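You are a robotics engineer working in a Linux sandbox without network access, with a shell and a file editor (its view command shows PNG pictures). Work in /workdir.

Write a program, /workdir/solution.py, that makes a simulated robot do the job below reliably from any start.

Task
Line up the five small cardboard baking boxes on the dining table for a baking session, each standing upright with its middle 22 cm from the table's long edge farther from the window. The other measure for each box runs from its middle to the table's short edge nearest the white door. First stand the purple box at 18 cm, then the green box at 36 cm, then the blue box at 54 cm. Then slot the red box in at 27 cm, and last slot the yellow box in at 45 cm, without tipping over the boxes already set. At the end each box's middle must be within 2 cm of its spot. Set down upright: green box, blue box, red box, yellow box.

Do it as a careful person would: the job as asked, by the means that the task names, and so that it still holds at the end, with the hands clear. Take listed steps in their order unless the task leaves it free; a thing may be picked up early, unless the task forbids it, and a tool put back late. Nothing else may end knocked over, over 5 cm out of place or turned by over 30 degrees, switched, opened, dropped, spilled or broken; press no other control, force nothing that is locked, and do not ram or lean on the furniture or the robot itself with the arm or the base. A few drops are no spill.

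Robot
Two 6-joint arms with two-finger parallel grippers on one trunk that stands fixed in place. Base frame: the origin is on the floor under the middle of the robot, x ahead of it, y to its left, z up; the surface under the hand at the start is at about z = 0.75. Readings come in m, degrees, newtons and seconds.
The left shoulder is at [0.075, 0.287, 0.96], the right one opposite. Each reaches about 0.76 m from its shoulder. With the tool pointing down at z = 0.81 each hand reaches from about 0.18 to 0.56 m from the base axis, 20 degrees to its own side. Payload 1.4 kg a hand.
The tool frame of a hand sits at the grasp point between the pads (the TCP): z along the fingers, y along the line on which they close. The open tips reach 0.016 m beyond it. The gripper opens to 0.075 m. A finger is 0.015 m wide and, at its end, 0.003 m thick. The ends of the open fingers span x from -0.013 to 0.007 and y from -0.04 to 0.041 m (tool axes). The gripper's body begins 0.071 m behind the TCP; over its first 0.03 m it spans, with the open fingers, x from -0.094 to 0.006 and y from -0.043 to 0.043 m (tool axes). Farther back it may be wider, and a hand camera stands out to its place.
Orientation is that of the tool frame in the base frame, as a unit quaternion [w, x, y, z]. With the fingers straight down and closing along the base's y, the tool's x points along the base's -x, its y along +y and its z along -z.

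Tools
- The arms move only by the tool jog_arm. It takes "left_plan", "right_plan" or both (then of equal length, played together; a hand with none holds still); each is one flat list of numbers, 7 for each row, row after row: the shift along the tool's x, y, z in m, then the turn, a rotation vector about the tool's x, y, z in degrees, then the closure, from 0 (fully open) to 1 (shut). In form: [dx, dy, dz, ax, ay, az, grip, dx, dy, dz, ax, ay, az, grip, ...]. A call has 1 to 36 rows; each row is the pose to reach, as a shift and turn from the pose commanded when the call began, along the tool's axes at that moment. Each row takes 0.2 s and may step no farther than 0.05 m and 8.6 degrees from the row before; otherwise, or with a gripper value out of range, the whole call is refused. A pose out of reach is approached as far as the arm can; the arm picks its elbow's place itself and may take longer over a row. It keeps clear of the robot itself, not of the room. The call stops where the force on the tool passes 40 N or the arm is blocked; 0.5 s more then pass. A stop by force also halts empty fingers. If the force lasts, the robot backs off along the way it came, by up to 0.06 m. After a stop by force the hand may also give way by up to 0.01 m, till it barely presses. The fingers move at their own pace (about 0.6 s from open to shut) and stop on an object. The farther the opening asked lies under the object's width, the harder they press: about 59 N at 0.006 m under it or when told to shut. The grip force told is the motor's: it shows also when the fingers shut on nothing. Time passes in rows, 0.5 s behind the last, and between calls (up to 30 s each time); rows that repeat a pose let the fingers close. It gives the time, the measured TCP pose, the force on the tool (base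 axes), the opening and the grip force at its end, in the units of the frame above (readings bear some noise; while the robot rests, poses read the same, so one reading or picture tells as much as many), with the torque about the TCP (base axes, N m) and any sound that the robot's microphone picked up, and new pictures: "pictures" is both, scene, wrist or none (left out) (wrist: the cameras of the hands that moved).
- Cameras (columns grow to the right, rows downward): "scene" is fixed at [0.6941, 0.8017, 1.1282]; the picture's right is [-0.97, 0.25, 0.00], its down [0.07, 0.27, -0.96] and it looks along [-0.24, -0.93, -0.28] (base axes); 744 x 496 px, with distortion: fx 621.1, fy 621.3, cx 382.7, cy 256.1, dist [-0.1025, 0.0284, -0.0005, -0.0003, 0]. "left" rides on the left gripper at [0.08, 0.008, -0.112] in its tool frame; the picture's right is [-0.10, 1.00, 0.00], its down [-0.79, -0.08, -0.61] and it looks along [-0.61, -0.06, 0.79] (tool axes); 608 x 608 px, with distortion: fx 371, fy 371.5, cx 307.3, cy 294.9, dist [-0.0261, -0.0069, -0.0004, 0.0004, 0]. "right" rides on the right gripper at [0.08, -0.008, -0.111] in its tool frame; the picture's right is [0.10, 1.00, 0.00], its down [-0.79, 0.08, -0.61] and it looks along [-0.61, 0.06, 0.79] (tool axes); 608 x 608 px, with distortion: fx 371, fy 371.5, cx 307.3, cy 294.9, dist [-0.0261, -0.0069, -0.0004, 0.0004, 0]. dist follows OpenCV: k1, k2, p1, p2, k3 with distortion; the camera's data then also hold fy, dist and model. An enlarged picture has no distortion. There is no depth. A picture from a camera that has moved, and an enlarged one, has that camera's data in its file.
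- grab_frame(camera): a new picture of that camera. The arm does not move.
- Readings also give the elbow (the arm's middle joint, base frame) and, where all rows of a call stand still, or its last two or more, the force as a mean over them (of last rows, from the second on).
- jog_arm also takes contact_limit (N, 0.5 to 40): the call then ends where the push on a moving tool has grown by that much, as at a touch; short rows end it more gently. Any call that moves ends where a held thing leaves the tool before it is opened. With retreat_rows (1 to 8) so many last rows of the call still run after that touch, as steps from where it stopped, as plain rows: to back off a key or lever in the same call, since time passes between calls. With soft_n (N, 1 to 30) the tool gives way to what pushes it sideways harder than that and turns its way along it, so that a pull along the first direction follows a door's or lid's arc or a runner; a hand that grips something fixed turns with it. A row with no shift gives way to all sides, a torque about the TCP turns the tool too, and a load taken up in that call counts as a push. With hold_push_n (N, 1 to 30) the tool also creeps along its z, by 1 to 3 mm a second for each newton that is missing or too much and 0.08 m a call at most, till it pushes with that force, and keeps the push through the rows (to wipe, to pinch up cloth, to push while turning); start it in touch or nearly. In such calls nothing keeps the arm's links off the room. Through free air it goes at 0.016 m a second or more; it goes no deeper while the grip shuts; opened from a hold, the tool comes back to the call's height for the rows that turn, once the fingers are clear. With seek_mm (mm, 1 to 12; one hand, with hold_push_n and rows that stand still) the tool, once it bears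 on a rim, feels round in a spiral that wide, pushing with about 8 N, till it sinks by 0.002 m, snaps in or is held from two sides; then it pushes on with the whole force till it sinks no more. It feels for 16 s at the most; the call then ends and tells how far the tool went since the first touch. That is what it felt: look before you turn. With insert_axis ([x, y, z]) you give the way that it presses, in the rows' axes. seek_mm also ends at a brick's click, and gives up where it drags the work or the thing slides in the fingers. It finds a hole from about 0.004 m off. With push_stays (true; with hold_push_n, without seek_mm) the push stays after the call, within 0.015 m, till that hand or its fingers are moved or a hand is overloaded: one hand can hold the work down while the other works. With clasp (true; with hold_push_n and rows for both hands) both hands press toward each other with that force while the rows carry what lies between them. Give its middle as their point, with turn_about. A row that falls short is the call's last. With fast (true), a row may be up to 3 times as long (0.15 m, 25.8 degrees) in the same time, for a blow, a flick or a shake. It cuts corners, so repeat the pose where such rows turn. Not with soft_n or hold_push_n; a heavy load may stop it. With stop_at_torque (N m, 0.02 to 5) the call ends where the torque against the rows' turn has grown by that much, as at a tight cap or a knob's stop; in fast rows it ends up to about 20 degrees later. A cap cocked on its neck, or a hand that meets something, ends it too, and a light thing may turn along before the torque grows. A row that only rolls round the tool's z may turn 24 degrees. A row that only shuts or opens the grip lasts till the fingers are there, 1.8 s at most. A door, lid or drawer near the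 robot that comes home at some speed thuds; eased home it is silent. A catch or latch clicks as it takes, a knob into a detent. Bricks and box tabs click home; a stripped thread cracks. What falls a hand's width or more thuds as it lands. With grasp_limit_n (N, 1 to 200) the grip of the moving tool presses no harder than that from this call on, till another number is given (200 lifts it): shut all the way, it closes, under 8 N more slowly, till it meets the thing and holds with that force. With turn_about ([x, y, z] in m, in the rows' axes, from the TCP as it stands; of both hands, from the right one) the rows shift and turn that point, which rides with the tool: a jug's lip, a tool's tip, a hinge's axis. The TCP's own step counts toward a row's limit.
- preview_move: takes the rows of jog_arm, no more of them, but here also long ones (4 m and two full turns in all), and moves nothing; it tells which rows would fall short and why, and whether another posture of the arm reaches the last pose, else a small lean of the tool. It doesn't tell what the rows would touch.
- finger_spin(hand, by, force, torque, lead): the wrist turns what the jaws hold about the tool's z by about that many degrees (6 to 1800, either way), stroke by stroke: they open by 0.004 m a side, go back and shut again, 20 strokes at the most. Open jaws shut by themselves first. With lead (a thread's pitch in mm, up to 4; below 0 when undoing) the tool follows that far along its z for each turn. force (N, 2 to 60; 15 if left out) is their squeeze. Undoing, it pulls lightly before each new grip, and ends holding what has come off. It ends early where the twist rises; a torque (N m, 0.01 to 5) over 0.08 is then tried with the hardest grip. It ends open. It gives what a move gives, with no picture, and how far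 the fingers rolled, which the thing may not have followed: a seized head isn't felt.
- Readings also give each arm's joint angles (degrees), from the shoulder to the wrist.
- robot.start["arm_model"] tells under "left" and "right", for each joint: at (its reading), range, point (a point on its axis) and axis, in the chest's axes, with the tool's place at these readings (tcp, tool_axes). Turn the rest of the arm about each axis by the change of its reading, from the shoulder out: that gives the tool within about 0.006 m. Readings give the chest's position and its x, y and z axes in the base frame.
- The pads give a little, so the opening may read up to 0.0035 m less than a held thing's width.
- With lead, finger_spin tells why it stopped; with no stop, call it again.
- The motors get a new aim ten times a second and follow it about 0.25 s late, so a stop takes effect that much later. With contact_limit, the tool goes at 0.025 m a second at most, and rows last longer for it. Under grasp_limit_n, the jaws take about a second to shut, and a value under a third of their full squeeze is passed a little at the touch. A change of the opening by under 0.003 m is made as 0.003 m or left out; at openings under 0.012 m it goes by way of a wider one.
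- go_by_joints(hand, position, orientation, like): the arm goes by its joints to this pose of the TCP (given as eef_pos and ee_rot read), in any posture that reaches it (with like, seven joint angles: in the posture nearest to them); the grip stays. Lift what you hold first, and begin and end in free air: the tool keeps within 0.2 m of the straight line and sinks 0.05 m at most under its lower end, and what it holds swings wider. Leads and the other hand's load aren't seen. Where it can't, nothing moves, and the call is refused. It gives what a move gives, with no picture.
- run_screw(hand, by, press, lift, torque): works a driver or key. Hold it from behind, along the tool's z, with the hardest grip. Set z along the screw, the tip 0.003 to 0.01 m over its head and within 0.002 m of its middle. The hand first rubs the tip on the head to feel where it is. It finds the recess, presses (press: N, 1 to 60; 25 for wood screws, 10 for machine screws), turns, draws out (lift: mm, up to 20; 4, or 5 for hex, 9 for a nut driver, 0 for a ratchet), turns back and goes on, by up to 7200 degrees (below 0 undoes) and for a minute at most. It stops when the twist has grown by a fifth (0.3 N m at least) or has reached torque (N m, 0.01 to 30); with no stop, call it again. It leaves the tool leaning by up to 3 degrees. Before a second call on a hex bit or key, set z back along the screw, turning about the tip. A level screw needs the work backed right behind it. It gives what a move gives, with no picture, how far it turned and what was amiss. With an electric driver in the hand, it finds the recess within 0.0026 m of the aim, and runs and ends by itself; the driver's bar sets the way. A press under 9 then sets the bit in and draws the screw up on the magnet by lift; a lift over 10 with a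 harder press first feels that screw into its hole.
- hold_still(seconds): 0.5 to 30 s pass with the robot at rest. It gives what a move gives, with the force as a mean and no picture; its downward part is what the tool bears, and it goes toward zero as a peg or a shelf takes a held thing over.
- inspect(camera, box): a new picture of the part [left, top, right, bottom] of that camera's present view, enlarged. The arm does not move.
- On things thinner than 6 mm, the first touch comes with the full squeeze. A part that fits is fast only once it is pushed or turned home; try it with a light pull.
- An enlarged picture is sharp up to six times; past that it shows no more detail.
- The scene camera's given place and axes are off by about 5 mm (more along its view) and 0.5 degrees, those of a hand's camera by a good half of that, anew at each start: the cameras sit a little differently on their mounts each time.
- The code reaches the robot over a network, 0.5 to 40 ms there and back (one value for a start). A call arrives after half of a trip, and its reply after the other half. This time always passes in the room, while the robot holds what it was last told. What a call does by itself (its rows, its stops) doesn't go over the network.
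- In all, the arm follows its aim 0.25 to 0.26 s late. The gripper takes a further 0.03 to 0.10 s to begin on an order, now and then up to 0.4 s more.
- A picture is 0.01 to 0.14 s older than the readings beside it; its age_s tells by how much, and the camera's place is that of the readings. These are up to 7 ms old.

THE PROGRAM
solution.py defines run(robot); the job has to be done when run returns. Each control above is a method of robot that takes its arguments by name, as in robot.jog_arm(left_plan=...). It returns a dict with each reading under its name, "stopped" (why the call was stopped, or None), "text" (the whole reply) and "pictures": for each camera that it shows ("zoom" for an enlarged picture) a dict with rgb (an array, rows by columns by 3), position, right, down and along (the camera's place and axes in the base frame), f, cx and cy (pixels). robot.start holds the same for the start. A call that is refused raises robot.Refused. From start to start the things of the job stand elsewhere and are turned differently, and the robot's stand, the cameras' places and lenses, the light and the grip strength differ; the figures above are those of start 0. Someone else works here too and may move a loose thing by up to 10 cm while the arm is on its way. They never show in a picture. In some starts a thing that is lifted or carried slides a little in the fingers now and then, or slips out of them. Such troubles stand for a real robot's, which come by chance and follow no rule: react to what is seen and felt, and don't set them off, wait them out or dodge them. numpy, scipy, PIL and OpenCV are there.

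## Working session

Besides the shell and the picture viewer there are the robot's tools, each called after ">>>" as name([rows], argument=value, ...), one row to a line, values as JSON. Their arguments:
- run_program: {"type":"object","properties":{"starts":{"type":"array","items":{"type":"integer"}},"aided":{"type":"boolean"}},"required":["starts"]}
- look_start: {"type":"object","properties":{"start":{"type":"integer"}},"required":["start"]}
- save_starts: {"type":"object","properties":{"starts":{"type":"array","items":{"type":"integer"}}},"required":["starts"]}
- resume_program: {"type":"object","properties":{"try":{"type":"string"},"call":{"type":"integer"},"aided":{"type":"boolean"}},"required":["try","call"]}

Start 0 reads:
time: 0.0
left_eef_pos: [0.2556, 0.0975, 1.015]
left_ee_rot: [0.003, 0.001, 1.0, 0.0]
left_contact_force: [-0.1, 0.0, 0.4]
left_moment: [0.04, 0.01, -0.02]
left_grip_width: 0.0749
left_grip_force: 0.0
left_joint angles: [40.3, 9.4, 0.0, 86.4, 84.0, 90.2, 40.2]
left_elbow: [0.1081, 0.2591, 1.2201]
right_eef_pos: [0.293, -0.1573, 1.024]
right_ee_rot: [0.0, -0.002, 1.0, 0.005]
right_contact_force: [0.4, -0.4, 0.0]
right_moment: [0.02, -0.02, -0.03]
right_grip_width: 0.0749
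right_grip_force: 0.0
right_joint angles: [27.0, 9.1, 0.0, 84.6, 85.9, 89.5, 26.8]
right_elbow: [0.1151, -0.2721, 1.2209]
chest position: [0.0, 0.0, 0.96]
chest axes: [[1.0, 0.0004, 0.0], [-0.0004, 1.0, 0.0], [0.0, 0.0, 1.0]]
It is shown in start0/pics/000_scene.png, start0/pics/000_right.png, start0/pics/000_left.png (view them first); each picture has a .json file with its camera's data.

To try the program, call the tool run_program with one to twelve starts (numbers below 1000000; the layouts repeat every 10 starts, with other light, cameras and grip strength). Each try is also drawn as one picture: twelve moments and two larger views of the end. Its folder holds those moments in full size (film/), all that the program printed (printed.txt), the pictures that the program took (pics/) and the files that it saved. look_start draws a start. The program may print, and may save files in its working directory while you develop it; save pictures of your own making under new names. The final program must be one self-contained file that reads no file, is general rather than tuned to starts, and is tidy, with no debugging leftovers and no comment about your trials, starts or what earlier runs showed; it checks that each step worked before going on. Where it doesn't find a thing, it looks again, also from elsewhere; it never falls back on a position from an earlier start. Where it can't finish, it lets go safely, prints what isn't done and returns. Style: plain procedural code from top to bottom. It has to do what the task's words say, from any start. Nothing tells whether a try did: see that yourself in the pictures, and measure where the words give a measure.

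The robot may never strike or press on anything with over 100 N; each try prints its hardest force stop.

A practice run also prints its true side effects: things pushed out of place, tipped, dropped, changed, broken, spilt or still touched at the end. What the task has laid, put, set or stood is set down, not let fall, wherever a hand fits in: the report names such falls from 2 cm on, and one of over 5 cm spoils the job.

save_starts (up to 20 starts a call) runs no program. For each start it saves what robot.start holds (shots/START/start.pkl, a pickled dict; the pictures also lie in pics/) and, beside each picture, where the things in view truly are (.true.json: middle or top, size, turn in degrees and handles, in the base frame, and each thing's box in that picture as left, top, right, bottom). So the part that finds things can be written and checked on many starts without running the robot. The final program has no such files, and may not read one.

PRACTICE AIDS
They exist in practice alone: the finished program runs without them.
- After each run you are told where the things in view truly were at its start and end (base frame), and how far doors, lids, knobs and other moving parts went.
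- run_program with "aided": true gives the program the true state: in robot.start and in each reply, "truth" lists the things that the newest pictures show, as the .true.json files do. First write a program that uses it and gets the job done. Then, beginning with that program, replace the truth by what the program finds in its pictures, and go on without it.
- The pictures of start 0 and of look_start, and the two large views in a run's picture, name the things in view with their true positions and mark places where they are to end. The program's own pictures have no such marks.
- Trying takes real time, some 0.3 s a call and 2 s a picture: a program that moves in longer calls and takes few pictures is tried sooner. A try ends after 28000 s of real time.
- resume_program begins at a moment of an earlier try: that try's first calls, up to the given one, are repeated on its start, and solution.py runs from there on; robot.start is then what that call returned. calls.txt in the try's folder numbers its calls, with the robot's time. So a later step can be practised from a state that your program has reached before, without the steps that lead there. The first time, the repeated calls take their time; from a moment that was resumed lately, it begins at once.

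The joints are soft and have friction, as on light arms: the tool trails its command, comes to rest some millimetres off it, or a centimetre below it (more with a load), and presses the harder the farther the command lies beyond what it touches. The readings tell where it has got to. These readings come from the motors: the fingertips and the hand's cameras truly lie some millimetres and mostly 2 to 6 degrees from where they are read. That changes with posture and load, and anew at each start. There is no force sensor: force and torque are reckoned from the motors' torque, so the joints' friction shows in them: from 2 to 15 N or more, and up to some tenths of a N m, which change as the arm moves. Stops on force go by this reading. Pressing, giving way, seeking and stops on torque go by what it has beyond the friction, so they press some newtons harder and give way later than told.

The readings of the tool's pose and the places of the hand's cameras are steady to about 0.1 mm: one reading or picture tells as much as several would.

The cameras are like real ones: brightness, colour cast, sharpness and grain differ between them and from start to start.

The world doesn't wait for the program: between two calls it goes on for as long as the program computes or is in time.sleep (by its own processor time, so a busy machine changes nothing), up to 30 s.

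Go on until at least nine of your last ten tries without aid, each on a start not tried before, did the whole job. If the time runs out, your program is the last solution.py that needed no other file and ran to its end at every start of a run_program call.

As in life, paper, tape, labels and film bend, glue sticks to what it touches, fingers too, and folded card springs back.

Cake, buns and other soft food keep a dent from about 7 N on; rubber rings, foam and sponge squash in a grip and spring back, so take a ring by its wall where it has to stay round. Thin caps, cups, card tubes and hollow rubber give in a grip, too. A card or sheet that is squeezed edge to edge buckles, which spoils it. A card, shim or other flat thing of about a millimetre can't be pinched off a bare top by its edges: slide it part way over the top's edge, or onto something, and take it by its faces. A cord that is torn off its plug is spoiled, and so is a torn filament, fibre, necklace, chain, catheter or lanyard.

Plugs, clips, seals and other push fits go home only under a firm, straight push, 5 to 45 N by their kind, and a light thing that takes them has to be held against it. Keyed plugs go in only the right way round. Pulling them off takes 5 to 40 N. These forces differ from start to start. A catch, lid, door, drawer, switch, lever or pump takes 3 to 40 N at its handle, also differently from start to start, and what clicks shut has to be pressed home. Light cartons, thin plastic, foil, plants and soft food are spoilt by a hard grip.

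```bash
cd /workdir; ls -laR . | head -50; cat start0/pics/*.json; nproc; free -g; python3 -c "import cv2, numpy, scipy, sys; print(cv2.__version__, numpy.__version__, scipy.__version__, sys.version)"
```

```text
.:
total 16
drwxr-xr-x  4 agent agent 4096 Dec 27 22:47 .
drwxr-xr-x 22 root  root  4096 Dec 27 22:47 ..
drwxr-xr-x  2 agent agent 4096 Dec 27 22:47 pics
drwxr-xr-x  3 agent agent 4096 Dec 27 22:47 start0

./pics:
total 8
drwxr-xr-x 2 agent agent 4096 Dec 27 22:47 .
drwxr-xr-x 4 agent agent 4096 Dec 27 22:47 ..

./start0:
total 12
drwxr-xr-x 3 agent agent 4096 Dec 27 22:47 .
drwxr-xr-x 4 agent agent 4096 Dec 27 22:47 ..
drwxr-xr-x 2 agent agent 4096 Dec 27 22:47 pics

./start0/pics:
total 1328
drwxr-xr-x 2 agent agent   4096 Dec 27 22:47 .
drwxr-xr-x 3 agent agent   4096 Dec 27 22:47 ..
-rw-r--r-- 1 agent agent    277 Jan  1  1970 000_left.json
-rw-r--r-- 1 agent agent 402486 Jan  1  1970 000_left.png
-rw-r--r-- 1 agent agent    278 Jan  1  1970 000_right.json
-rw-r--r-- 1 agent agent 386176 Jan  1  1970 000_right.png
-rw-r--r-- 1 agent agent    278 Jan  1  1970 000_scene.json
-rw-r--r-- 1 agent agent 540904 Jan  1  1970 000_scene.png
{"position": [0.1748, 0.1053, 1.1259], "right": [0.1002, 0.9949, 0.003], "down": [0.7838, -0.0808, 0.6157], "along": [0.6129, -0.0593, -0.788], "f": 371.0, "cx": 307.3, "cy": 294.9, "fy": 371.5, "dist": [-0.0261, -0.0069, -0.0004, 0.0004, 0], "model": "radial", "age_s": 0.037}{"position": [0.2131, -0.167, 1.1352], "right": [-0.1004, 0.9948, 0.0118], "down": [0.7865, 0.0721, 0.6134], "along": [0.6094, 0.0709, -0.7897], "f": 371.0, "cx": 307.3, "cy": 294.9, "fy": 371.5, "dist": [-0.0261, -0.0069, -0.0004, 0.0004, 0], "model": "radial", "age_s": 0.021}{"position": [0.6941, 0.8017, 1.1282], "right": [-0.9692, 0.2463, 0.0], "down": [0.0699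, 0.2749, -0.9589], "along": [-0.2362, -0.9294, -0.2837], "f": 621.1, "cx": 382.7, "cy": 256.1, "fy": 621.3, "dist": [-0.1025, 0.0284, -0.0005, -0.0003, 0], "model": "radial", "age_s": 0.036}2
               total        used        free      shared  buff/cache   available
Mem:               3           0           3           0           0           3
Swap:              0           0           0
4.12.0 2.3.5 1.16.1 3.13.15 (main, Aug  5 2026, 12:25:43) [GCC 15.3.0]
```

View /workdir/start0/pics/000_scene.png

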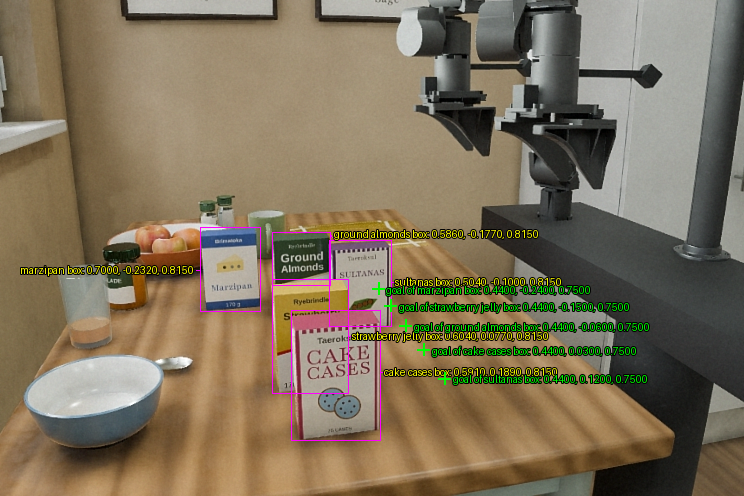

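View /workdir/start0/pics/000_right.png

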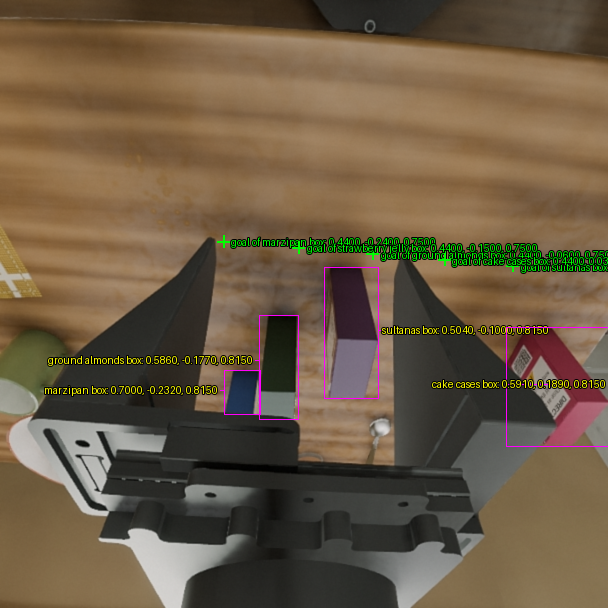

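View /workdir/start0/pics/000_left.png

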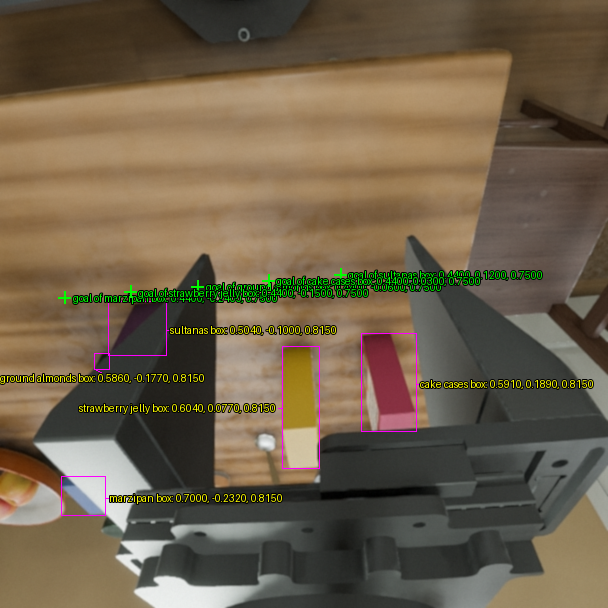

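>>> save_starts(starts=[0,1,2,3,4,5,6,7,8,9,10,11,12,13,14,15,16,17,18,19])

```text
shots/0: start.pkl, pics/000_scene.true.json, pics/000_right.true.json, pics/000_left.true.json
shots/1: start.pkl, pics/000_scene.true.json, pics/000_right.true.json, pics/000_left.true.json
shots/2: start.pkl, pics/000_scene.true.json, pics/000_right.true.json, pics/000_left.true.json
shots/3: start.pkl, pics/000_scene.true.json, pics/000_right.true.json, pics/000_left.true.json
shots/4: start.pkl, pics/000_scene.true.json, pics/000_right.true.json, pics/000_left.true.json
shots/5: start.pkl, pics/000_scene.true.json, pics/000_right.true.json, pics/000_left.true.json
shots/6: start.pkl, pics/000_scene.true.json, pics/000_right.true.json, pics/000_left.true.json
shots/7: start.pkl, pics/000_scene.true.json, pics/000_right.true.json, pics/000_left.true.json
shots/8: start.pkl, pics/000_scene.true.json, pics/000_right.true.json, pics/000_left.true.json
shots/9: start.pkl, pics/000_scene.true.json, pics/000_right.true.json, pics/000_left.true.json
shots/10: start.pkl, pics/000_scene.true.json, pics/000_right.true.json, pics/000_left.true.json
shots/11: start.pkl, pics/000_scene.true.json, pics/000_right.true.json, pics/000_left.true.json
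shots/12: start.pkl, pics/000_scene.true.json, pics/000_right.true.json, pics/000_left.true.json
shots/13: start.pkl, pics/000_scene.true.json, pics/000_right.true.json, pics/000_left.true.json
shots/14: start.pkl, pics/000_scene.true.json, pics/000_right.true.json, pics/000_left.true.json
shots/15: start.pkl, pics/000_scene.true.json, pics/000_right.true.json, pics/000_left.true.json
shots/16: start.pkl, pics/000_scene.true.json, pics/000_right.true.json, pics/000_left.true.json
shots/17: start.pkl, pics/000_scene.true.json, pics/000_right.true.json, pics/000_left.true.json
shots/18: start.pkl, pics/000_scene.true.json, pics/000_right.true.json, pics/000_left.true.json
shots/19: start.pkl, pics/000_scene.true.json, pics/000_right.true.json, pics/000_left.true.json
```

```bash
cd /workdir; ls -R shots/0; cat shots/0/pics/000_scene.true.json; echo; python3 -c "
import pickle, numpy as np
s=pickle.load(open('shots/0/start.pkl','rb'))
def show(d,ind=0):
    for k,v in d.items():
        if isinstance(v,dict):
            print(' '*ind+k); show(v,ind+2)
        elif isinstance(v,np.ndarray) and v.size>20: print(' '*ind+k,v.shape,v.dtype)
        else: print(' '*ind+k,repr(v))
show(s)
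"
```

```text
shots/0:
pics
start.pkl

shots/0/pics:
000_left.json
000_left.png
000_left.true.json
000_right.json
000_right.png
000_right.true.json
000_scene.json
000_scene.png
000_scene.true.json
{"time_s": 0.0, "things": [{"name": "sultanas box", "centre": [0.504, -0.1, 0.815], "size": [0.09, 0.04, 0.13], "yaw": -180.0, "tilt": 0, "foot_top_z": [0.75, 0.88], "box": [329, 240, 391, 326]}, {"name": "dining table", "top": [0.595, -0.325, 0.75], "size": [1.16, 0.66], "yaw": 90.0}, {"name": "ground almonds box", "centre": [0.586, -0.177, 0.815], "size": [0.09, 0.04, 0.13], "yaw": -180.0, "tilt": 0, "foot_top_z": [0.75, 0.88], "box": [272, 232, 330, 285]}, {"name": "marzipan box", "centre": [0.7, -0.232, 0.815], "size": [0.09, 0.04, 0.13], "yaw": -180.0, "tilt": 0, "foot_top_z": [0.75, 0.88], "box": [200, 227, 260, 311]}, {"name": "cake cases box", "centre": [0.591, 0.189, 0.815], "size": [0.09, 0.04, 0.13], "yaw": -180.0, "tilt": 0, "foot_top_z": [0.75, 0.88], "box": [291, 310, 380, 440]}, {"name": "strawberry jelly box", "centre": [0.604, 0.077, 0.815], "size": [0.09, 0.04, 0.13], "yaw": -180.0, "tilt": 0, "foot_top_z": [0.75, 0.88], "box": [272, 279, 348, 393]}]}
stopped None
text 'time: 0.0\nleft_eef_pos: [0.2556, 0.0975, 1.015]\nleft_ee_rot: [0.003, 0.001, 1.0, 0.0]\nleft_contact_force: [-0.1, 0.0, 0.4]\nleft_moment: [0.04, 0.01, -0.02]\nleft_grip_width: 0.0749\nleft_grip_force: 0.0\nleft_joint angles: [40.3, 9.4, 0.0, 86.4, 84.0, 90.2, 40.2]\nleft_elbow: [0.1081, 0.2591, 1.2201]\nright_eef_pos: [0.293, -0.1573, 1.024]\nright_ee_rot: [0.0, -0.002, 1.0, 0.005]\nright_contact_force: [0.4, -0.4, 0.0]\nright_moment: [0.02, -0.02, -0.03]\nright_grip_width: 0.0749\nright_grip_force: 0.0\nright_joint angles: [27.0, 9.1, 0.0, 84.6, 85.9, 89.5, 26.8]\nright_elbow: [0.1151, -0.2721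, 1.2209]\nchest position: [0.0, 0.0, 0.96]\nchest axes: [[1.0, 0.0004, 0.0], [-0.0004, 1.0, 0.0], [0.0, 0.0, 1.0]]'
time 0.0
left_eef_pos [0.2556, 0.0975, 1.015]
left_ee_rot [0.003, 0.001, 1.0, 0.0]
left_contact_force [-0.1, 0.0, 0.4]
left_moment [0.04, 0.01, -0.02]
left_grip_width 0.0749
left_grip_force 0.0
left_joint angles [40.3, 9.4, 0.0, 86.4, 84.0, 90.2, 40.2]
left_elbow [0.1081, 0.2591, 1.2201]
right_eef_pos [0.293, -0.1573, 1.024]
right_ee_rot [0.0, -0.002, 1.0, 0.005]
right_contact_force [0.4, -0.4, 0.0]
right_moment [0.02, -0.02, -0.03]
right_grip_width 0.0749
right_grip_force 0.0
right_joint angles [27.0, 9.1, 0.0, 84.6, 85.9, 89.5, 26.8]
right_elbow [0.1151, -0.2721, 1.2209]
chest position [0.0, 0.0, 0.96]
chest axes [[1.0, 0.0004, 0.0], [-0.0004, 1.0, 0.0], [0.0, 0.0, 1.0]]
pictures
  scene
    position array([0.6941, 0.8017, 1.1282])
    right array([-0.9692,  0.2463,  0.    ])
    down array([ 0.0699,  0.2749, -0.9589])
    along array([-0.2362, -0.9294, -0.2837])
    f 621.1
    cx 382.7
    cy 256.1
    fy 621.3
    dist array([-0.1025,  0.0284, -0.0005, -0.0003,  0.    ])
    model 'radial'
    age_s 0.036
    rgb (496, 744, 3) uint8
  right
    position array([ 0.2131, -0.167 ,  1.1352])
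    right array([-0.1004,  0.9948,  0.0118])
    down array([0.7865, 0.0721, 0.6134])
    along array([ 0.6094,  0.0709, -0.7897])
    f 371.0
    cx 307.3
    cy 294.9
    fy 371.5
    dist array([-0.0261, -0.0069, -0.0004,  0.0004,  0.    ])
    model 'radial'
    age_s 0.021
    rgb (608, 608, 3) uint8
  left
    position array([0.1748, 0.1053, 1.1259])
    right array([0.1002, 0.9949, 0.003 ])
    down array([ 0.7838, -0.0808,  0.6157])
    along array([ 0.6129, -0.0593, -0.788 ])
    f 371.0
    cx 307.3
    cy 294.9
    fy 371.5
    dist array([-0.0261, -0.0069, -0.0004,  0.0004,  0.    ])
    model 'radial'
    age_s 0.037
    rgb (608, 608, 3) uint8
arm_model
  left
    at [40.34, 9.4, 0.0, 86.37, 84.01, 90.21, 40.19]
    range [[-148.0, 173.0], [-88.0, 118.0], [0.0, 0.0], [2.0, 175.0], [-88.0, 88.0], [2.0, 178.0], [-118.0, 118.0]]
    point [[0.06, 0.3, -0.0409], [0.0752, 0.287, 0.0], [0.0752, 0.287, 0.0], [0.1081, 0.2591, 0.2605], [0.2985, 0.0974, 0.2955], [0.3289, 0.0717, 0.2217], [0.2989, 0.0973, 0.1862]]
    axis [[0.0, 0.0, -1.0], [0.6473, 0.7622, 0.0], [0.0, 0.0, 0.0], [0.6473, 0.7622, 0.0], [0.6473, 0.7622, 0.0], [0.7622, -0.6473, 0.0038], [-0.0053, -0.0004, 1.0]]
    slides [False, False, False, False, False, False, False]
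    tcp [0.2556, 0.0974, 0.055]
    tool_axes [[-1.0, 0.0026, -0.0053], [0.0026, 1.0, 0.0004], [0.0053, 0.0004, -1.0]]
  right
    at [26.99, 9.14, 0.0, 84.63, 85.95, 89.53, 26.82]
    range [[-148.0, 173.0], [-88.0, 118.0], [0.0, 0.0], [2.0, 175.0], [-88.0, 88.0], [2.0, 178.0], [-118.0, 118.0]]
    point [[0.06, -0.3, -0.0409], [0.0778, -0.2909, 0.0], [0.0778, -0.2909, 0.0], [0.1152, -0.2719, 0.2606], [0.3365, -0.1591, 0.3044], [0.3721, -0.141, 0.2306], [0.3369, -0.1586, 0.1951]]
    axis [[0.0, 0.0, 1.0], [-0.4539, 0.8911, 0.0], [0.0, 0.0, 0.0], [-0.4539, 0.8911, 0.0], [-0.4539, 0.8911, 0.0], [-0.891, -0.4539, -0.005], [0.0007, 0.0097, -1.0]]
    slides [False, False, False, False, False, False, False]
    tcp [0.293, -0.1575, 0.0641]
    tool_axes [[-1.0, -0.0031, -0.0007], [-0.0031, 1.0, 0.0097], [0.0007, 0.0097, -1.0]]
```

```bash
cd /workdir; mkdir -p dev; python3 -c "
import pickle, numpy as np, cv2
for g in range(0,20,6):
    ims=[]
    for i in range(g,g+6):
        if i>=20: ims.append(np.zeros((496,744,3),np.uint8)); continue
        s=pickle.load(open(f'shots/{i}/start.pkl','rb'))
        im=s['pictures']['scene']['rgb'].copy()
        im=cv2.resize(im,(744,496))
        cv2.putText(im,str(i),(10,30),0,1,(255,0,0),2)
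        ims.append(im)
    M=np.vstack([np.hstack(ims[0:2]),np.hstack(ims[2:4]),np.hstack(ims[4:6])])
    cv2.imwrite(f'dev/scene_{g}.png',M[:,:,::-1])
"
```

```text
(no output)
```

View /workdir/dev/scene_0.png

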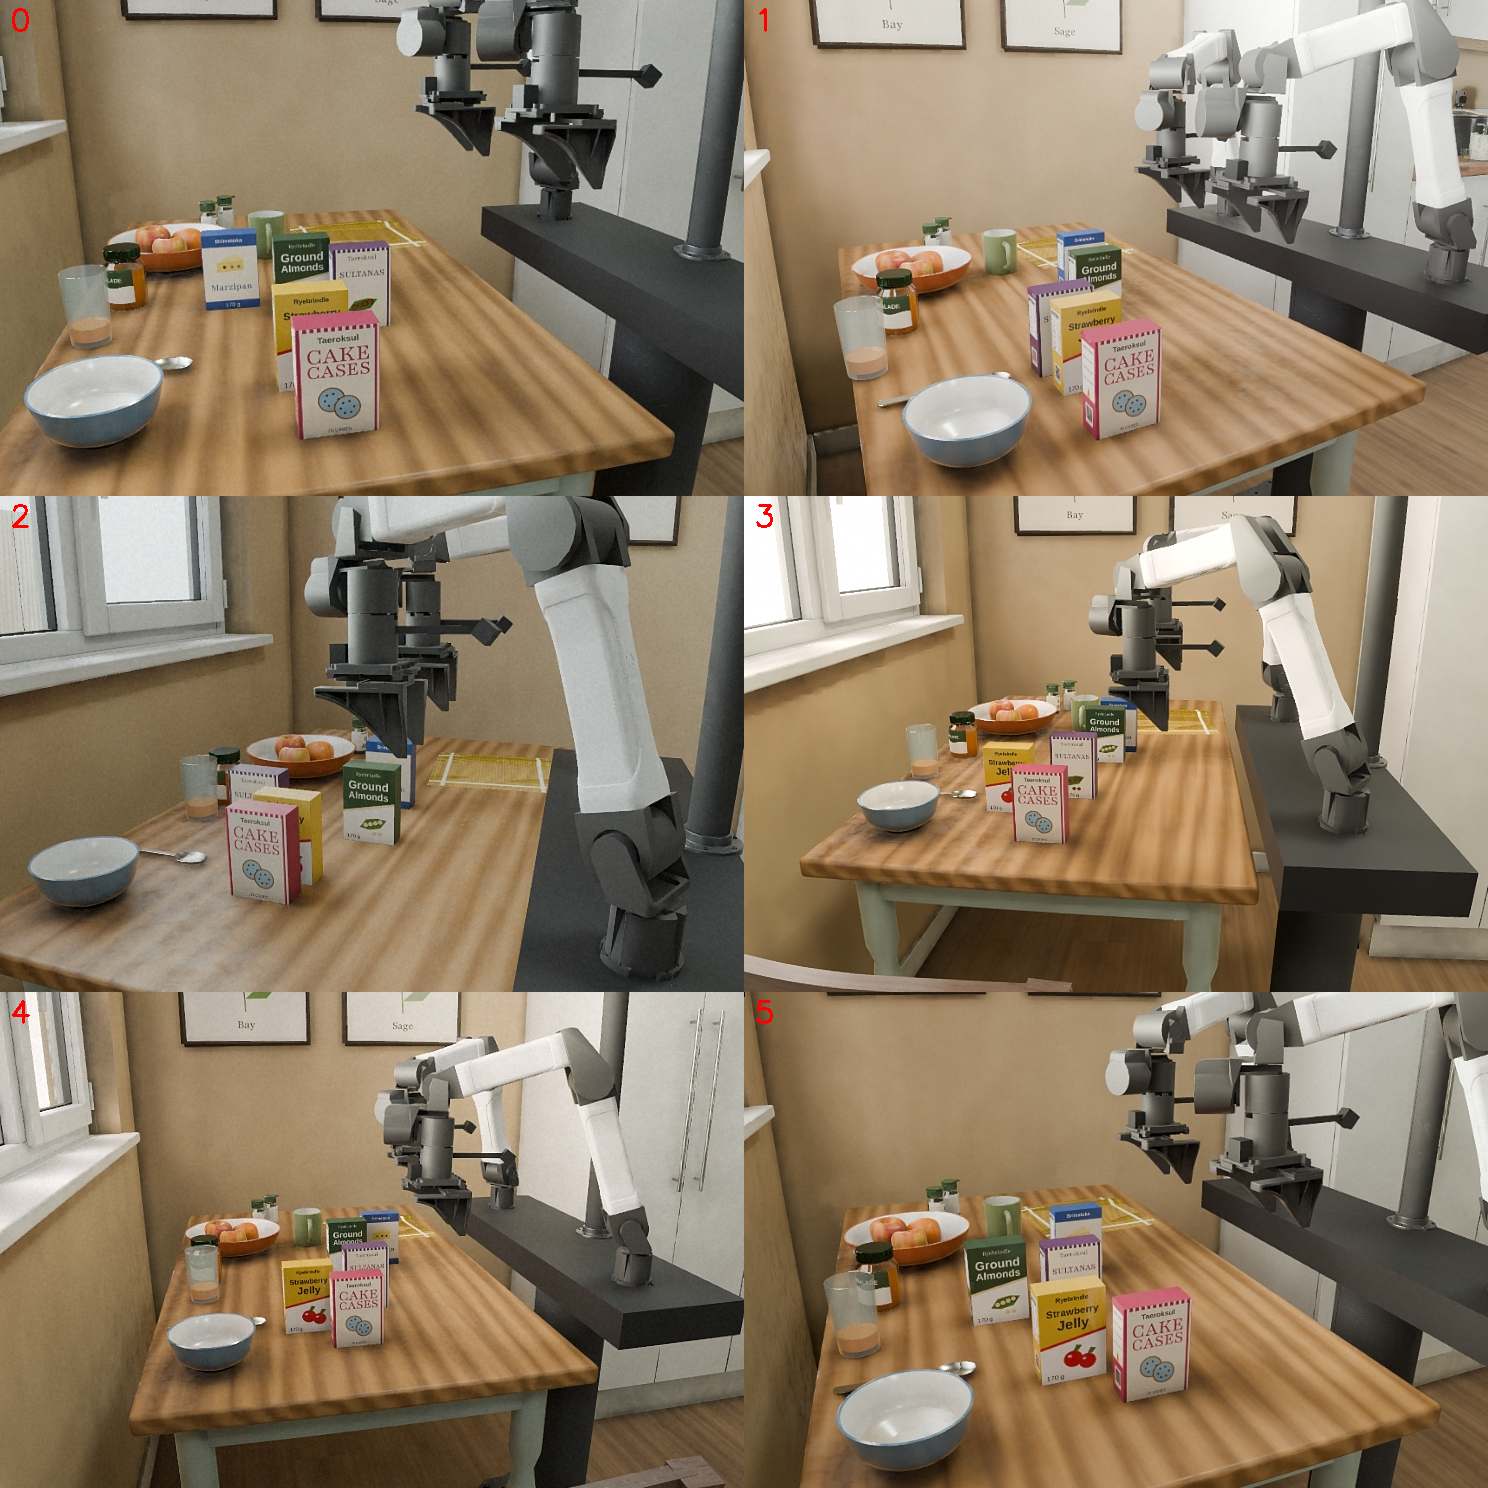

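View /workdir/dev/scene_6.png

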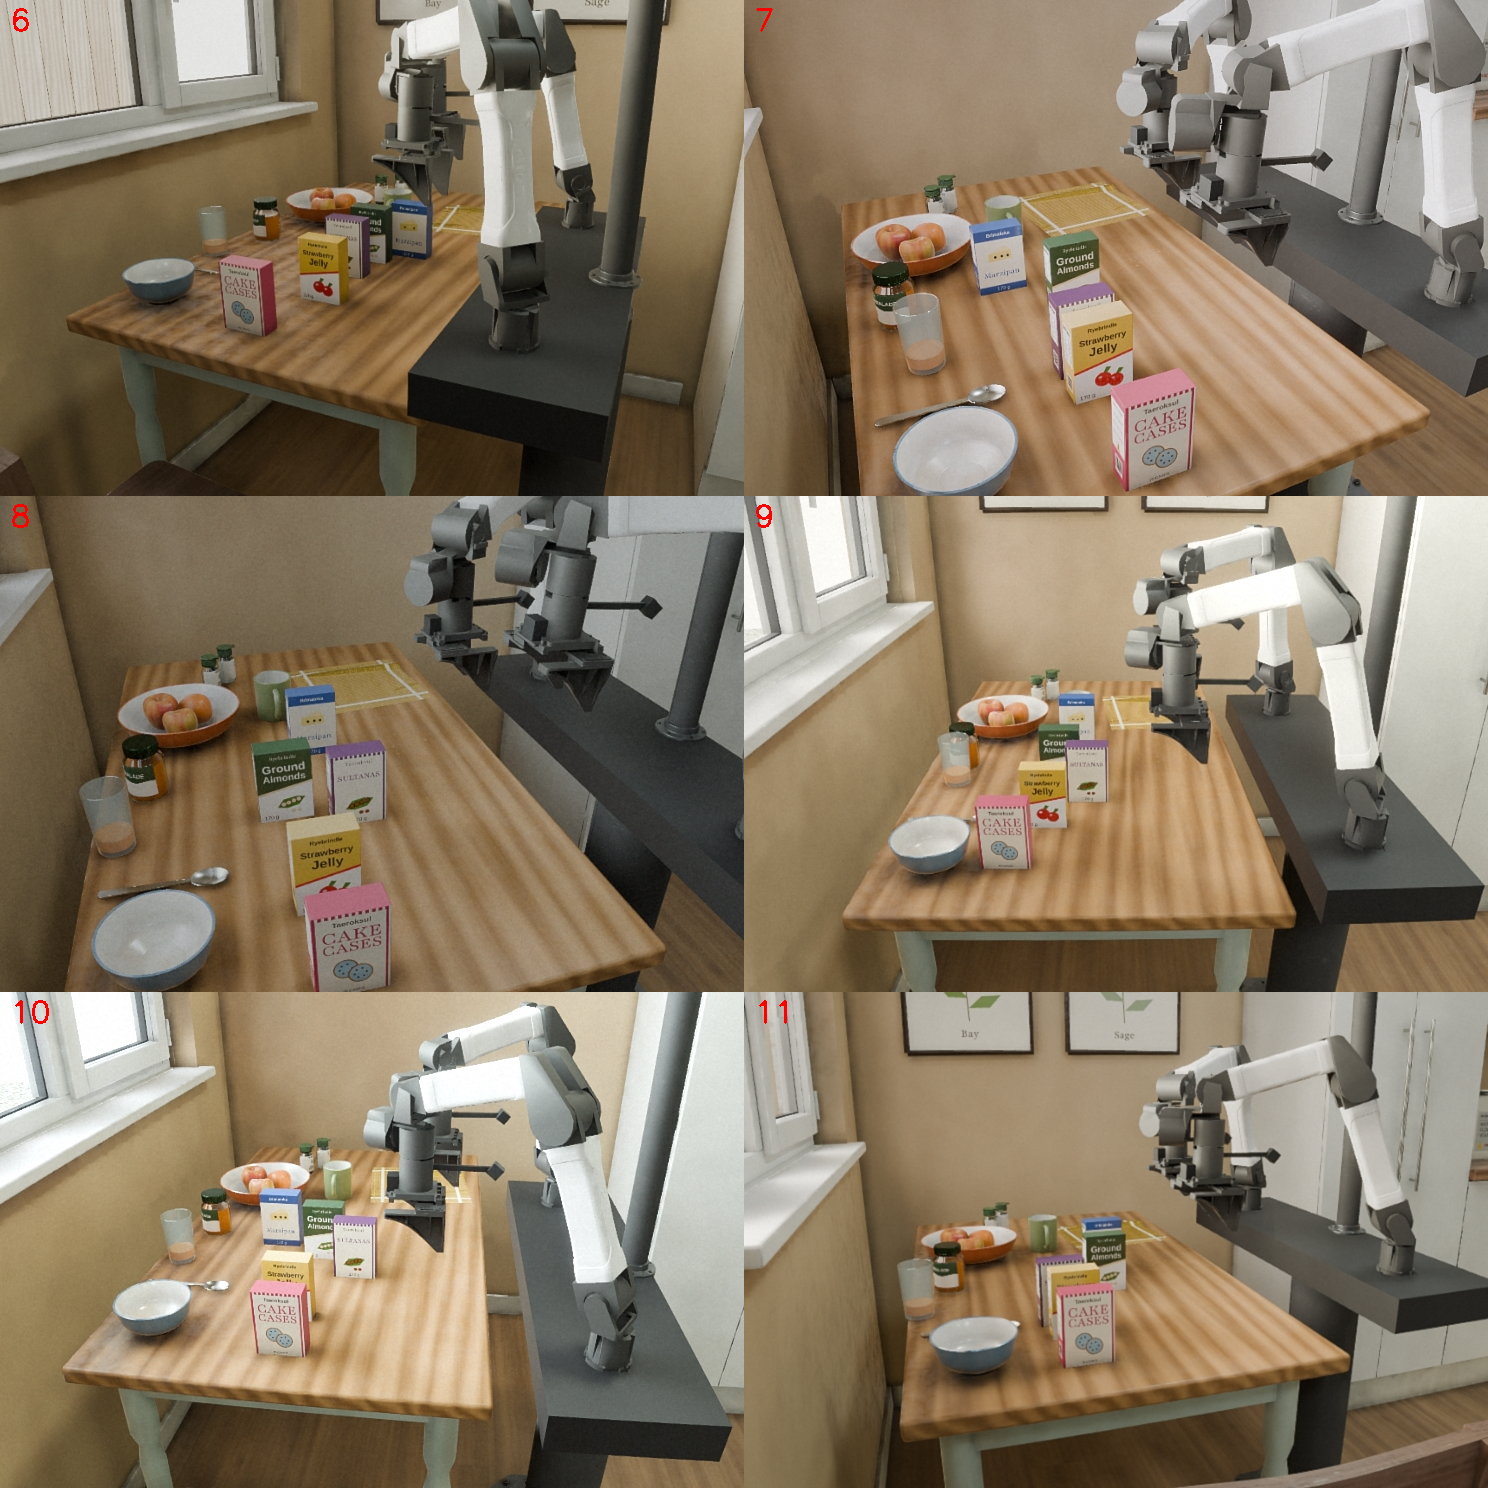

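```bash
cd /workdir; python3 -c "
import pickle, numpy as np, json
for i in range(20):
    s=pickle.load(open(f'shots/{i}/start.pkl','rb'))
    th={}
    for c in ['scene','left','right']:
        for t in json.load(open(f'shots/{i}/pics/000_{c}.true.json'))['things']: th[t['name']]=t
    print(i, 'L',s['left_eef_pos'],'R',s['right_eef_pos'],'chest',s['chest position'], 'scene',s['pictures']['scene']['position'],s['pictures']['scene']['along'],s['pictures']['scene']['f'],s['pictures']['scene']['rgb'].shape, s['pictures']['left']['f'],s['pictures']['left']['rgb'].shape)
    for k in sorted(th):
        t=th[k]; print('    ',k,t.get('centre',t.get('top')),t['size'],t['yaw'],t.get('tilt'))
"
```

```text
0 L [0.2556, 0.0975, 1.015] R [0.293, -0.1573, 1.024] chest [0.0, 0.0, 0.96] scene [0.6941 0.8017 1.1282] [-0.2362 -0.9294 -0.2837] 621.1 (496, 744, 3) 371.0 (608, 608, 3)
     cake cases box [0.591, 0.189, 0.815] [0.09, 0.04, 0.13] -180.0 0
     dining table [0.595, -0.325, 0.75] [1.16, 0.66] 90.0 None
     ground almonds box [0.586, -0.177, 0.815] [0.09, 0.04, 0.13] -180.0 0
     marzipan box [0.7, -0.232, 0.815] [0.09, 0.04, 0.13] -180.0 0
     strawberry jelly box [0.604, 0.077, 0.815] [0.09, 0.04, 0.13] -180.0 0
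     sultanas box [0.504, -0.1, 0.815] [0.09, 0.04, 0.13] -180.0 0
1 L [0.3498, 0.1812, 0.9518] R [0.3163, -0.1023, 0.9522] chest [0.0, 0.0001, 0.9601] scene [0.9535 0.8341 1.1508] [-0.4424 -0.8547 -0.2717] 569.4 (496, 744, 3) 371.0 (608, 608, 3)
     cake cases box [0.667, 0.277, 0.815] [0.09, 0.04, 0.13] 180.0 0
     dining table [0.595, -0.225, 0.75] [1.16, 0.66] 90.0 None
     ground almonds box [0.543, -0.069, 0.815] [0.09, 0.04, 0.13] 180.0 0
     marzipan box [0.512, -0.204, 0.815] [0.09, 0.04, 0.13] -180.0 0
     strawberry jelly box [0.662, 0.16, 0.815] [0.09, 0.04, 0.13] 180.0 0
     sultanas box [0.673, 0.094, 0.815] [0.09, 0.04, 0.13] 180.0 0
2 L [0.3124, 0.1234, 0.9978] R [0.336, -0.2074, 0.9877] chest [0.0, -0.0002, 0.9598] scene [0.138  0.8076 1.1628] [ 0.2831 -0.9251 -0.2532] 621.1 (496, 744, 3) 371.0 (608, 608, 3)
     cake cases box [0.524, 0.107, 0.815] [0.09, 0.04, 0.13] 180.0 0
     dining table [0.495, -0.275, 0.75] [1.16, 0.66] 90.0 None
     green breakfast mug [0.52, -0.461, 0.796] [0.117, 0.078, 0.092] 90.0 0
     ground almonds box [0.446, -0.131, 0.815] [0.09, 0.04, 0.13] 180.0 0
     marzipan box [0.465, -0.307, 0.815] [0.09, 0.04, 0.13] -180.0 0
     strawberry jelly box [0.517, 0.044, 0.815] [0.09, 0.04, 0.13] 180.0 0
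     sultanas box [0.613, -0.05, 0.815] [0.09, 0.04, 0.13] 180.0 0
3 L [0.3256, 0.0705, 0.9532] R [0.3102, -0.2433, 1.0] chest [-0.0002, 0.0001, 0.96] scene [0.2918 1.1411 1.2293] [ 0.0938 -0.9483 -0.3033] 621.1 (496, 744, 3) 371.0 (608, 608, 3)
     cake cases box [0.534, 0.167, 0.815] [0.09, 0.04, 0.13] 180.0 0
     dining table [0.545, -0.325, 0.75] [1.16, 0.66] 90.0 None
     green breakfast mug [0.57, -0.511, 0.796] [0.117, 0.078, 0.092] 90.0 0
     ground almonds box [0.479, -0.274, 0.815] [0.09, 0.04, 0.13] 180.0 0
     marzipan box [0.457, -0.36, 0.815] [0.09, 0.04, 0.13] -180.0 0
     strawberry jelly box [0.622, 0.045, 0.815] [0.09, 0.04, 0.13] 180.0 0
     sultanas box [0.513, -0.04, 0.815] [0.09, 0.04, 0.13] 180.0 0
4 L [0.3556, 0.1728, 0.9516] R [0.3148, -0.1101, 0.9718] chest [0.0001, 0.0001, 0.96] scene [0.7262 1.2282 1.2412] [-0.2078 -0.9365 -0.2823] 621.1 (496, 744, 3) 371.0 (608, 608, 3)
     cake cases box [0.55, 0.214, 0.815] [0.09, 0.04, 0.13] -180.0 0
     dining table [0.545, -0.225, 0.75] [1.16, 0.66] 90.0 None
     green breakfast mug [0.57, -0.411, 0.796] [0.117, 0.078, 0.092] 90.0 0
     ground almonds box [0.505, -0.167, 0.815] [0.09, 0.04, 0.13] -180.0 0
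     marzipan box [0.414, -0.224, 0.815] [0.09, 0.04, 0.13] -180.0 0
     strawberry jelly box [0.628, 0.136, 0.815] [0.09, 0.04, 0.13] -180.0 0
     sultanas box [0.502, 0.047, 0.815] [0.09, 0.04, 0.13] -180.0 0
5 L [0.316, 0.106, 0.9521] R [0.3553, -0.1716, 0.9517] chest [0.0002, 0.0, 0.9601] scene [0.8332 0.8115 1.1943] [-0.3442 -0.8785 -0.3312] 614.1 (496, 744, 3) 371.0 (608, 608, 3)
     cake cases box [0.552, 0.173, 0.815] [0.09, 0.04, 0.13] 180.0 0
     dining table [0.595, -0.275, 0.75] [1.16, 0.66] 90.0 None
     green breakfast mug [0.62, -0.461, 0.796] [0.117, 0.078, 0.092] 90.0 0
     ground almonds box [0.698, -0.105, 0.815] [0.09, 0.04, 0.13] 180.0 0
     marzipan box [0.524, -0.249, 0.815] [0.09, 0.04, 0.13] -180.0 0
     strawberry jelly box [0.638, 0.099, 0.815] [0.09, 0.04, 0.13] 180.0 0
     sultanas box [0.587, -0.066, 0.815] [0.09, 0.04, 0.13] 180.0 0
6 L [0.2567, 0.0891, 1.0026] R [0.3023, -0.1388, 1.0203] chest [-0.0001, 0.0001, 0.9598] scene [-0.0949  1.0611  1.2571] [ 0.3943 -0.8573 -0.331 ] 621.1 (496, 744, 3) 371.0 (608, 608, 3)
     cake cases box [0.554, 0.235, 0.815] [0.09, 0.04, 0.13] -180.0 0
     ground almonds box [0.51, -0.186, 0.815] [0.09, 0.04, 0.13] -180.0 0
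     marzipan box [0.435, -0.251, 0.815] [0.09, 0.04, 0.13] -180.0 0
     strawberry jelly box [0.497, 0.061, 0.815] [0.09, 0.04, 0.13] -180.0 0
     sultanas box [0.518, -0.081, 0.815] [0.09, 0.04, 0.13] -180.0 0
7 L [0.3486, 0.181, 0.9511] R [0.3176, -0.1027, 0.9514] chest [0.0, 0.0001, 0.9601] scene [0.8378 0.8068 1.3185] [-0.3686 -0.8151 -0.4469] 605.9 (496, 744, 3) 371.0 (608, 608, 3)
     cake cases box [0.58, 0.323, 0.815] [0.09, 0.04, 0.13] -180.0 0
     dining table [0.545, -0.225, 0.75] [1.16, 0.66] 90.0 None
     green breakfast mug [0.57, -0.411, 0.796] [0.117, 0.078, 0.092] 90.0 0
     ground almonds box [0.528, -0.102, 0.815] [0.09, 0.04, 0.13] -180.0 0
     marzipan box [0.634, -0.219, 0.815] [0.09, 0.04, 0.13] -180.0 0
     strawberry jelly box [0.579, 0.148, 0.815] [0.09, 0.04, 0.13] -180.0 0
     sultanas box [0.579, 0.086, 0.815] [0.09, 0.04, 0.13] -180.0 0
8 L [0.2555, 0.0941, 1.0061] R [0.308, -0.1272, 0.952] chest [-0.0, -0.0, 0.96] scene [0.734  0.7848 1.3422] [-0.2428 -0.8394 -0.4863] 621.1 (496, 744, 3) 371.0 (608, 608, 3)
     cake cases box [0.631, 0.282, 0.815] [0.09, 0.04, 0.13] -180.0 0
     ground almonds box [0.652, -0.093, 0.815] [0.09, 0.04, 0.13] -180.0 0
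     marzipan box [0.568, -0.299, 0.815] [0.09, 0.04, 0.13] -180.0 0
     strawberry jelly box [0.629, 0.137, 0.815] [0.09, 0.04, 0.13] -180.0 0
     sultanas box [0.539, -0.051, 0.815] [0.09, 0.04, 0.13] -180.0 0
9 L [0.3091, 0.1245, 0.9517] R [0.2989, -0.1472, 0.9977] chest [0.0001, -0.0001, 0.96] scene [0.4772 1.1516 1.3942] [-0.0254 -0.9118 -0.4099] 621.1 (496, 744, 3) 371.0 (608, 608, 3)
     cake cases box [0.665, 0.196, 0.815] [0.09, 0.04, 0.13] 180.0 0
     dining table [0.545, -0.275, 0.75] [1.16, 0.66] 90.0 None
     ground almonds box [0.592, -0.147, 0.815] [0.09, 0.04, 0.13] 180.0 0
     marzipan box [0.563, -0.36, 0.815] [0.09, 0.04, 0.13] -180.0 0
     strawberry jelly box [0.609, 0.054, 0.815] [0.09, 0.04, 0.13] 180.0 0
     sultanas box [0.526, -0.053, 0.815] [0.09, 0.04, 0.13] 180.0 0
10 L [0.3195, 0.0935, 0.9524] R [0.2955, -0.1544, 0.9723] chest [0.0001, -0.0001, 0.9599] scene [0.3151 1.0704 1.4245] [ 0.0961 -0.886  -0.4537] 621.1 (496, 744, 3) 371.0 (608, 608, 3)
     cake cases box [0.591, 0.189, 0.815] [0.09, 0.04, 0.13] 180.0 0
     dining table [0.595, -0.325, 0.75] [1.16, 0.66] 90.0 None
     ground almonds box [0.586, -0.177, 0.815] [0.09, 0.04, 0.13] 180.0 0
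     marzipan box [0.7, -0.232, 0.815] [0.09, 0.04, 0.13] -180.0 0
     strawberry jelly box [0.604, 0.077, 0.815] [0.09, 0.04, 0.13] 180.0 0
     sultanas box [0.504, -0.1, 0.815] [0.09, 0.04, 0.13] 180.0 0
11 L [0.36, 0.1599, 0.9517] R [0.3142, -0.1098, 0.9519] chest [0.0001, 0.0, 0.96] scene [0.8822 1.2126 1.2199] [-0.2787 -0.9243 -0.2607] 621.1 (496, 744, 3) 371.0 (608, 608, 3)
     cake cases box [0.667, 0.277, 0.815] [0.09, 0.04, 0.13] 180.0 0
     dining table [0.595, -0.225, 0.75] [1.16, 0.66] 90.0 None
     ground almonds box [0.543, -0.069, 0.815] [0.09, 0.04, 0.13] 180.0 0
     marzipan box [0.512, -0.204, 0.815] [0.09, 0.04, 0.13] -180.0 0
     strawberry jelly box [0.662, 0.16, 0.815] [0.09, 0.04, 0.13] 180.0 0
     sultanas box [0.673, 0.094, 0.815] [0.09, 0.04, 0.13] 180.0 0
12 L [0.3103, 0.1212, 0.9522] R [0.3551, -0.1724, 0.9519] chest [0.0001, -0.0001, 0.9599] scene [0.8878 0.7264 1.2998] [-0.4497 -0.7948 -0.4074] 567.6 (496, 744, 3) 371.0 (608, 608, 3)
     cake cases box [0.524, 0.107, 0.815] [0.09, 0.04, 0.13] 180.0 0
     green breakfast mug [0.52, -0.461, 0.796] [0.117, 0.078, 0.092] 90.0 0
     ground almonds box [0.446, -0.131, 0.815] [0.09, 0.04, 0.13] 180.0 0
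     marzipan box [0.465, -0.307, 0.815] [0.09, 0.04, 0.13] -180.0 0
     strawberry jelly box [0.517, 0.044, 0.815] [0.09, 0.04, 0.13] 180.0 0
     sultanas box [0.613, -0.05, 0.815] [0.09, 0.04, 0.13] 180.0 0
13 L [0.2712, 0.0395, 0.9521] R [0.3794, -0.2568, 0.9516] chest [-0.0, -0.0001, 0.9601] scene [0.5218 0.7633 1.3256] [-0.1005 -0.8547 -0.5093] 621.1 (496, 744, 3) 371.0 (608, 608, 3)
     cake cases box [0.534, 0.167, 0.815] [0.09, 0.04, 0.13] 180.0 0
     dining table [0.545, -0.325, 0.75] [1.16, 0.66] 90.0 None
     green breakfast mug [0.57, -0.511, 0.796] [0.117, 0.078, 0.092] 90.0 0
     ground almonds box [0.479, -0.274, 0.815] [0.09, 0.04, 0.13] 180.0 0
     marzipan box [0.457, -0.36, 0.815] [0.09, 0.04, 0.13] -180.0 0
     strawberry jelly box [0.622, 0.045, 0.815] [0.09, 0.04, 0.13] 180.0 0
     sultanas box [0.513, -0.04, 0.815] [0.09, 0.04, 0.13] 180.0 0Traceback (most recent call last):
  File "<string>", line 10, in <module>
    t=th[k]; print('    ',k,t.get('centre',t.get('top')),t['size'],t['yaw'],t.get('tilt'))
                                                         ~^^^^^^^^
KeyError: 'size'
```

```bash
cd /workdir; python3 -c "
import pickle, numpy as np, json
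for i in range(14,20):
    s=pickle.load(open(f'shots/{i}/start.pkl','rb'))
    th={}
    for c in ['scene','left','right']:
        for t in json.load(open(f'shots/{i}/pics/000_{c}.true.json'))['things']: th[t['name']]=t
    print(i, 'L',s['left_eef_pos'],'R',s['right_eef_pos'], 'scene',s['pictures']['scene']['position'])
    for k in sorted(th):
        t=th[k]
        if 'box' not in k: print('    ',t)
import cv2
for g in range(0,12,6):
    ims=[]
    for i in range(g,g+6):
        s=pickle.load(open(f'shots/{i}/start.pkl','rb'))
        for c in ['right','left']:
            im=s['pictures'][c]['rgb'].copy()
            im=cv2.resize(im,(400,400),interpolation=cv2.INTER_AREA)
            cv2.putText(im,str(i)+c,(10,30),0,1,(255,0,0),2)
            ims.append(im)
    M=np.vstack([np.hstack(ims[0:4]),np.hstack(ims[4:8]),np.hstack(ims[8:12])])
    cv2.imwrite(f'dev/wrist_{g}.png',M[:,:,::-1])
"
```

```text
14 L [0.3452, 0.1935, 0.9515] R [0.3198, -0.0958, 0.9517] scene [0.8174 0.8316 1.2667]
     {'name': 'dining table', 'top': [0.545, -0.225, 0.75], 'size': [1.16, 0.66], 'yaw': 90.0}
     {'name': 'green breakfast mug', 'centre': [0.57, -0.411, 0.796], 'size': [0.117, 0.078, 0.092], 'yaw': 90.0, 'tilt': 0, 'foot_top_z': [0.75, 0.842], 'handles': [[0.57, -0.36, 0.802]], 'box': [-20, 315, 72, 424]}
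15 L [0.2554, 0.1008, 1.0164] R [0.3043, -0.1372, 0.9842] scene [0.4146 0.8577 1.0866]
16 L [0.309, 0.1265, 0.9911] R [0.3258, -0.5245, 0.9534] scene [7.0000e-04 1.0837e+00 1.3181e+00]
     {'name': 'black pepper lid', 'centre': [0.698, -0.649, 0.841], 'handles': [[0.678, -0.642, 0.841]], 'moves': 'turns', 'axis': [0.34, 0.94, 0.0], 'pivot': [0.718, -0.656, 0.84], 'now': -0.0, 'shut_open': [0.0, 115.0]}
     {'name': 'black pepper spice jar', 'centre': [0.7, -0.65, 0.793], 'size': [0.042, 0.042, 0.087], 'yaw': -110.0, 'tilt': 0, 'foot_top_z': [0.75, 0.837], 'box': [194, 403, 210, 417]}
     {'name': 'dining table', 'top': [0.545, -0.275, 0.75], 'size': [1.16, 0.66], 'yaw': 90.0}
     {'name': 'green breakfast mug', 'centre': [0.57, -0.461, 0.796], 'size': [0.117, 0.078, 0.092], 'yaw': 90.0, 'tilt': 0, 'foot_top_z': [0.75, 0.842], 'handles': [[0.57, -0.41, 0.802]], 'box': [289, 327, 395, 435]}
     {'name': 'orange', 'centre': [0.739, -0.48, 0.788], 'corners': [[0.714, -0.505, 0.789], [0.759, -0.511, 0.787], [0.769, -0.461, 0.786], [0.717, -0.45, 0.788]], 'top_z': 0.821, 'box': [297, 433, 341, 467]}
     {'name': 'yellow napkin', 'centre': [0.35, -0.601, 0.751], 'corners': [[0.196, -0.477, 0.75], [0.225, -0.752, 0.75], [0.504, -0.725, 0.751], [0.474, -0.447, 0.75]], 'top_z': 0.761, 'own_corners': [[0.504, -0.725, 0.751], [0.474, -0.447, 0.75], [0.196, -0.477, 0.75], [0.225, -0.752, 0.75]], 'lies_open': 1.0, 'box': [-20, -33, 375, 302]}
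17 L [0.3516, 0.225, 0.9787] R [0.2663, -0.0609, 1.0001] scene [0.0581 1.1762 1.2316]
     {'name': 'dining table', 'top': [0.545, -0.225, 0.75], 'size': [1.16, 0.66], 'yaw': 90.0}
18 L [0.2974, 0.1502, 0.9963] R [0.3102, -0.1196, 0.9518] scene [0.145  0.7835 1.1226]
     {'name': 'dining table', 'top': [0.595, -0.275, 0.75], 'size': [1.16, 0.66], 'yaw': 90.0}
19 L [0.3201, 0.0923, 0.9523] R [0.3032, -0.136, 1.0127] scene [0.7816 0.7927 1.2621]
     {'name': 'dining table', 'top': [0.545, -0.275, 0.75], 'size': [1.16, 0.66], 'yaw': 90.0}
```

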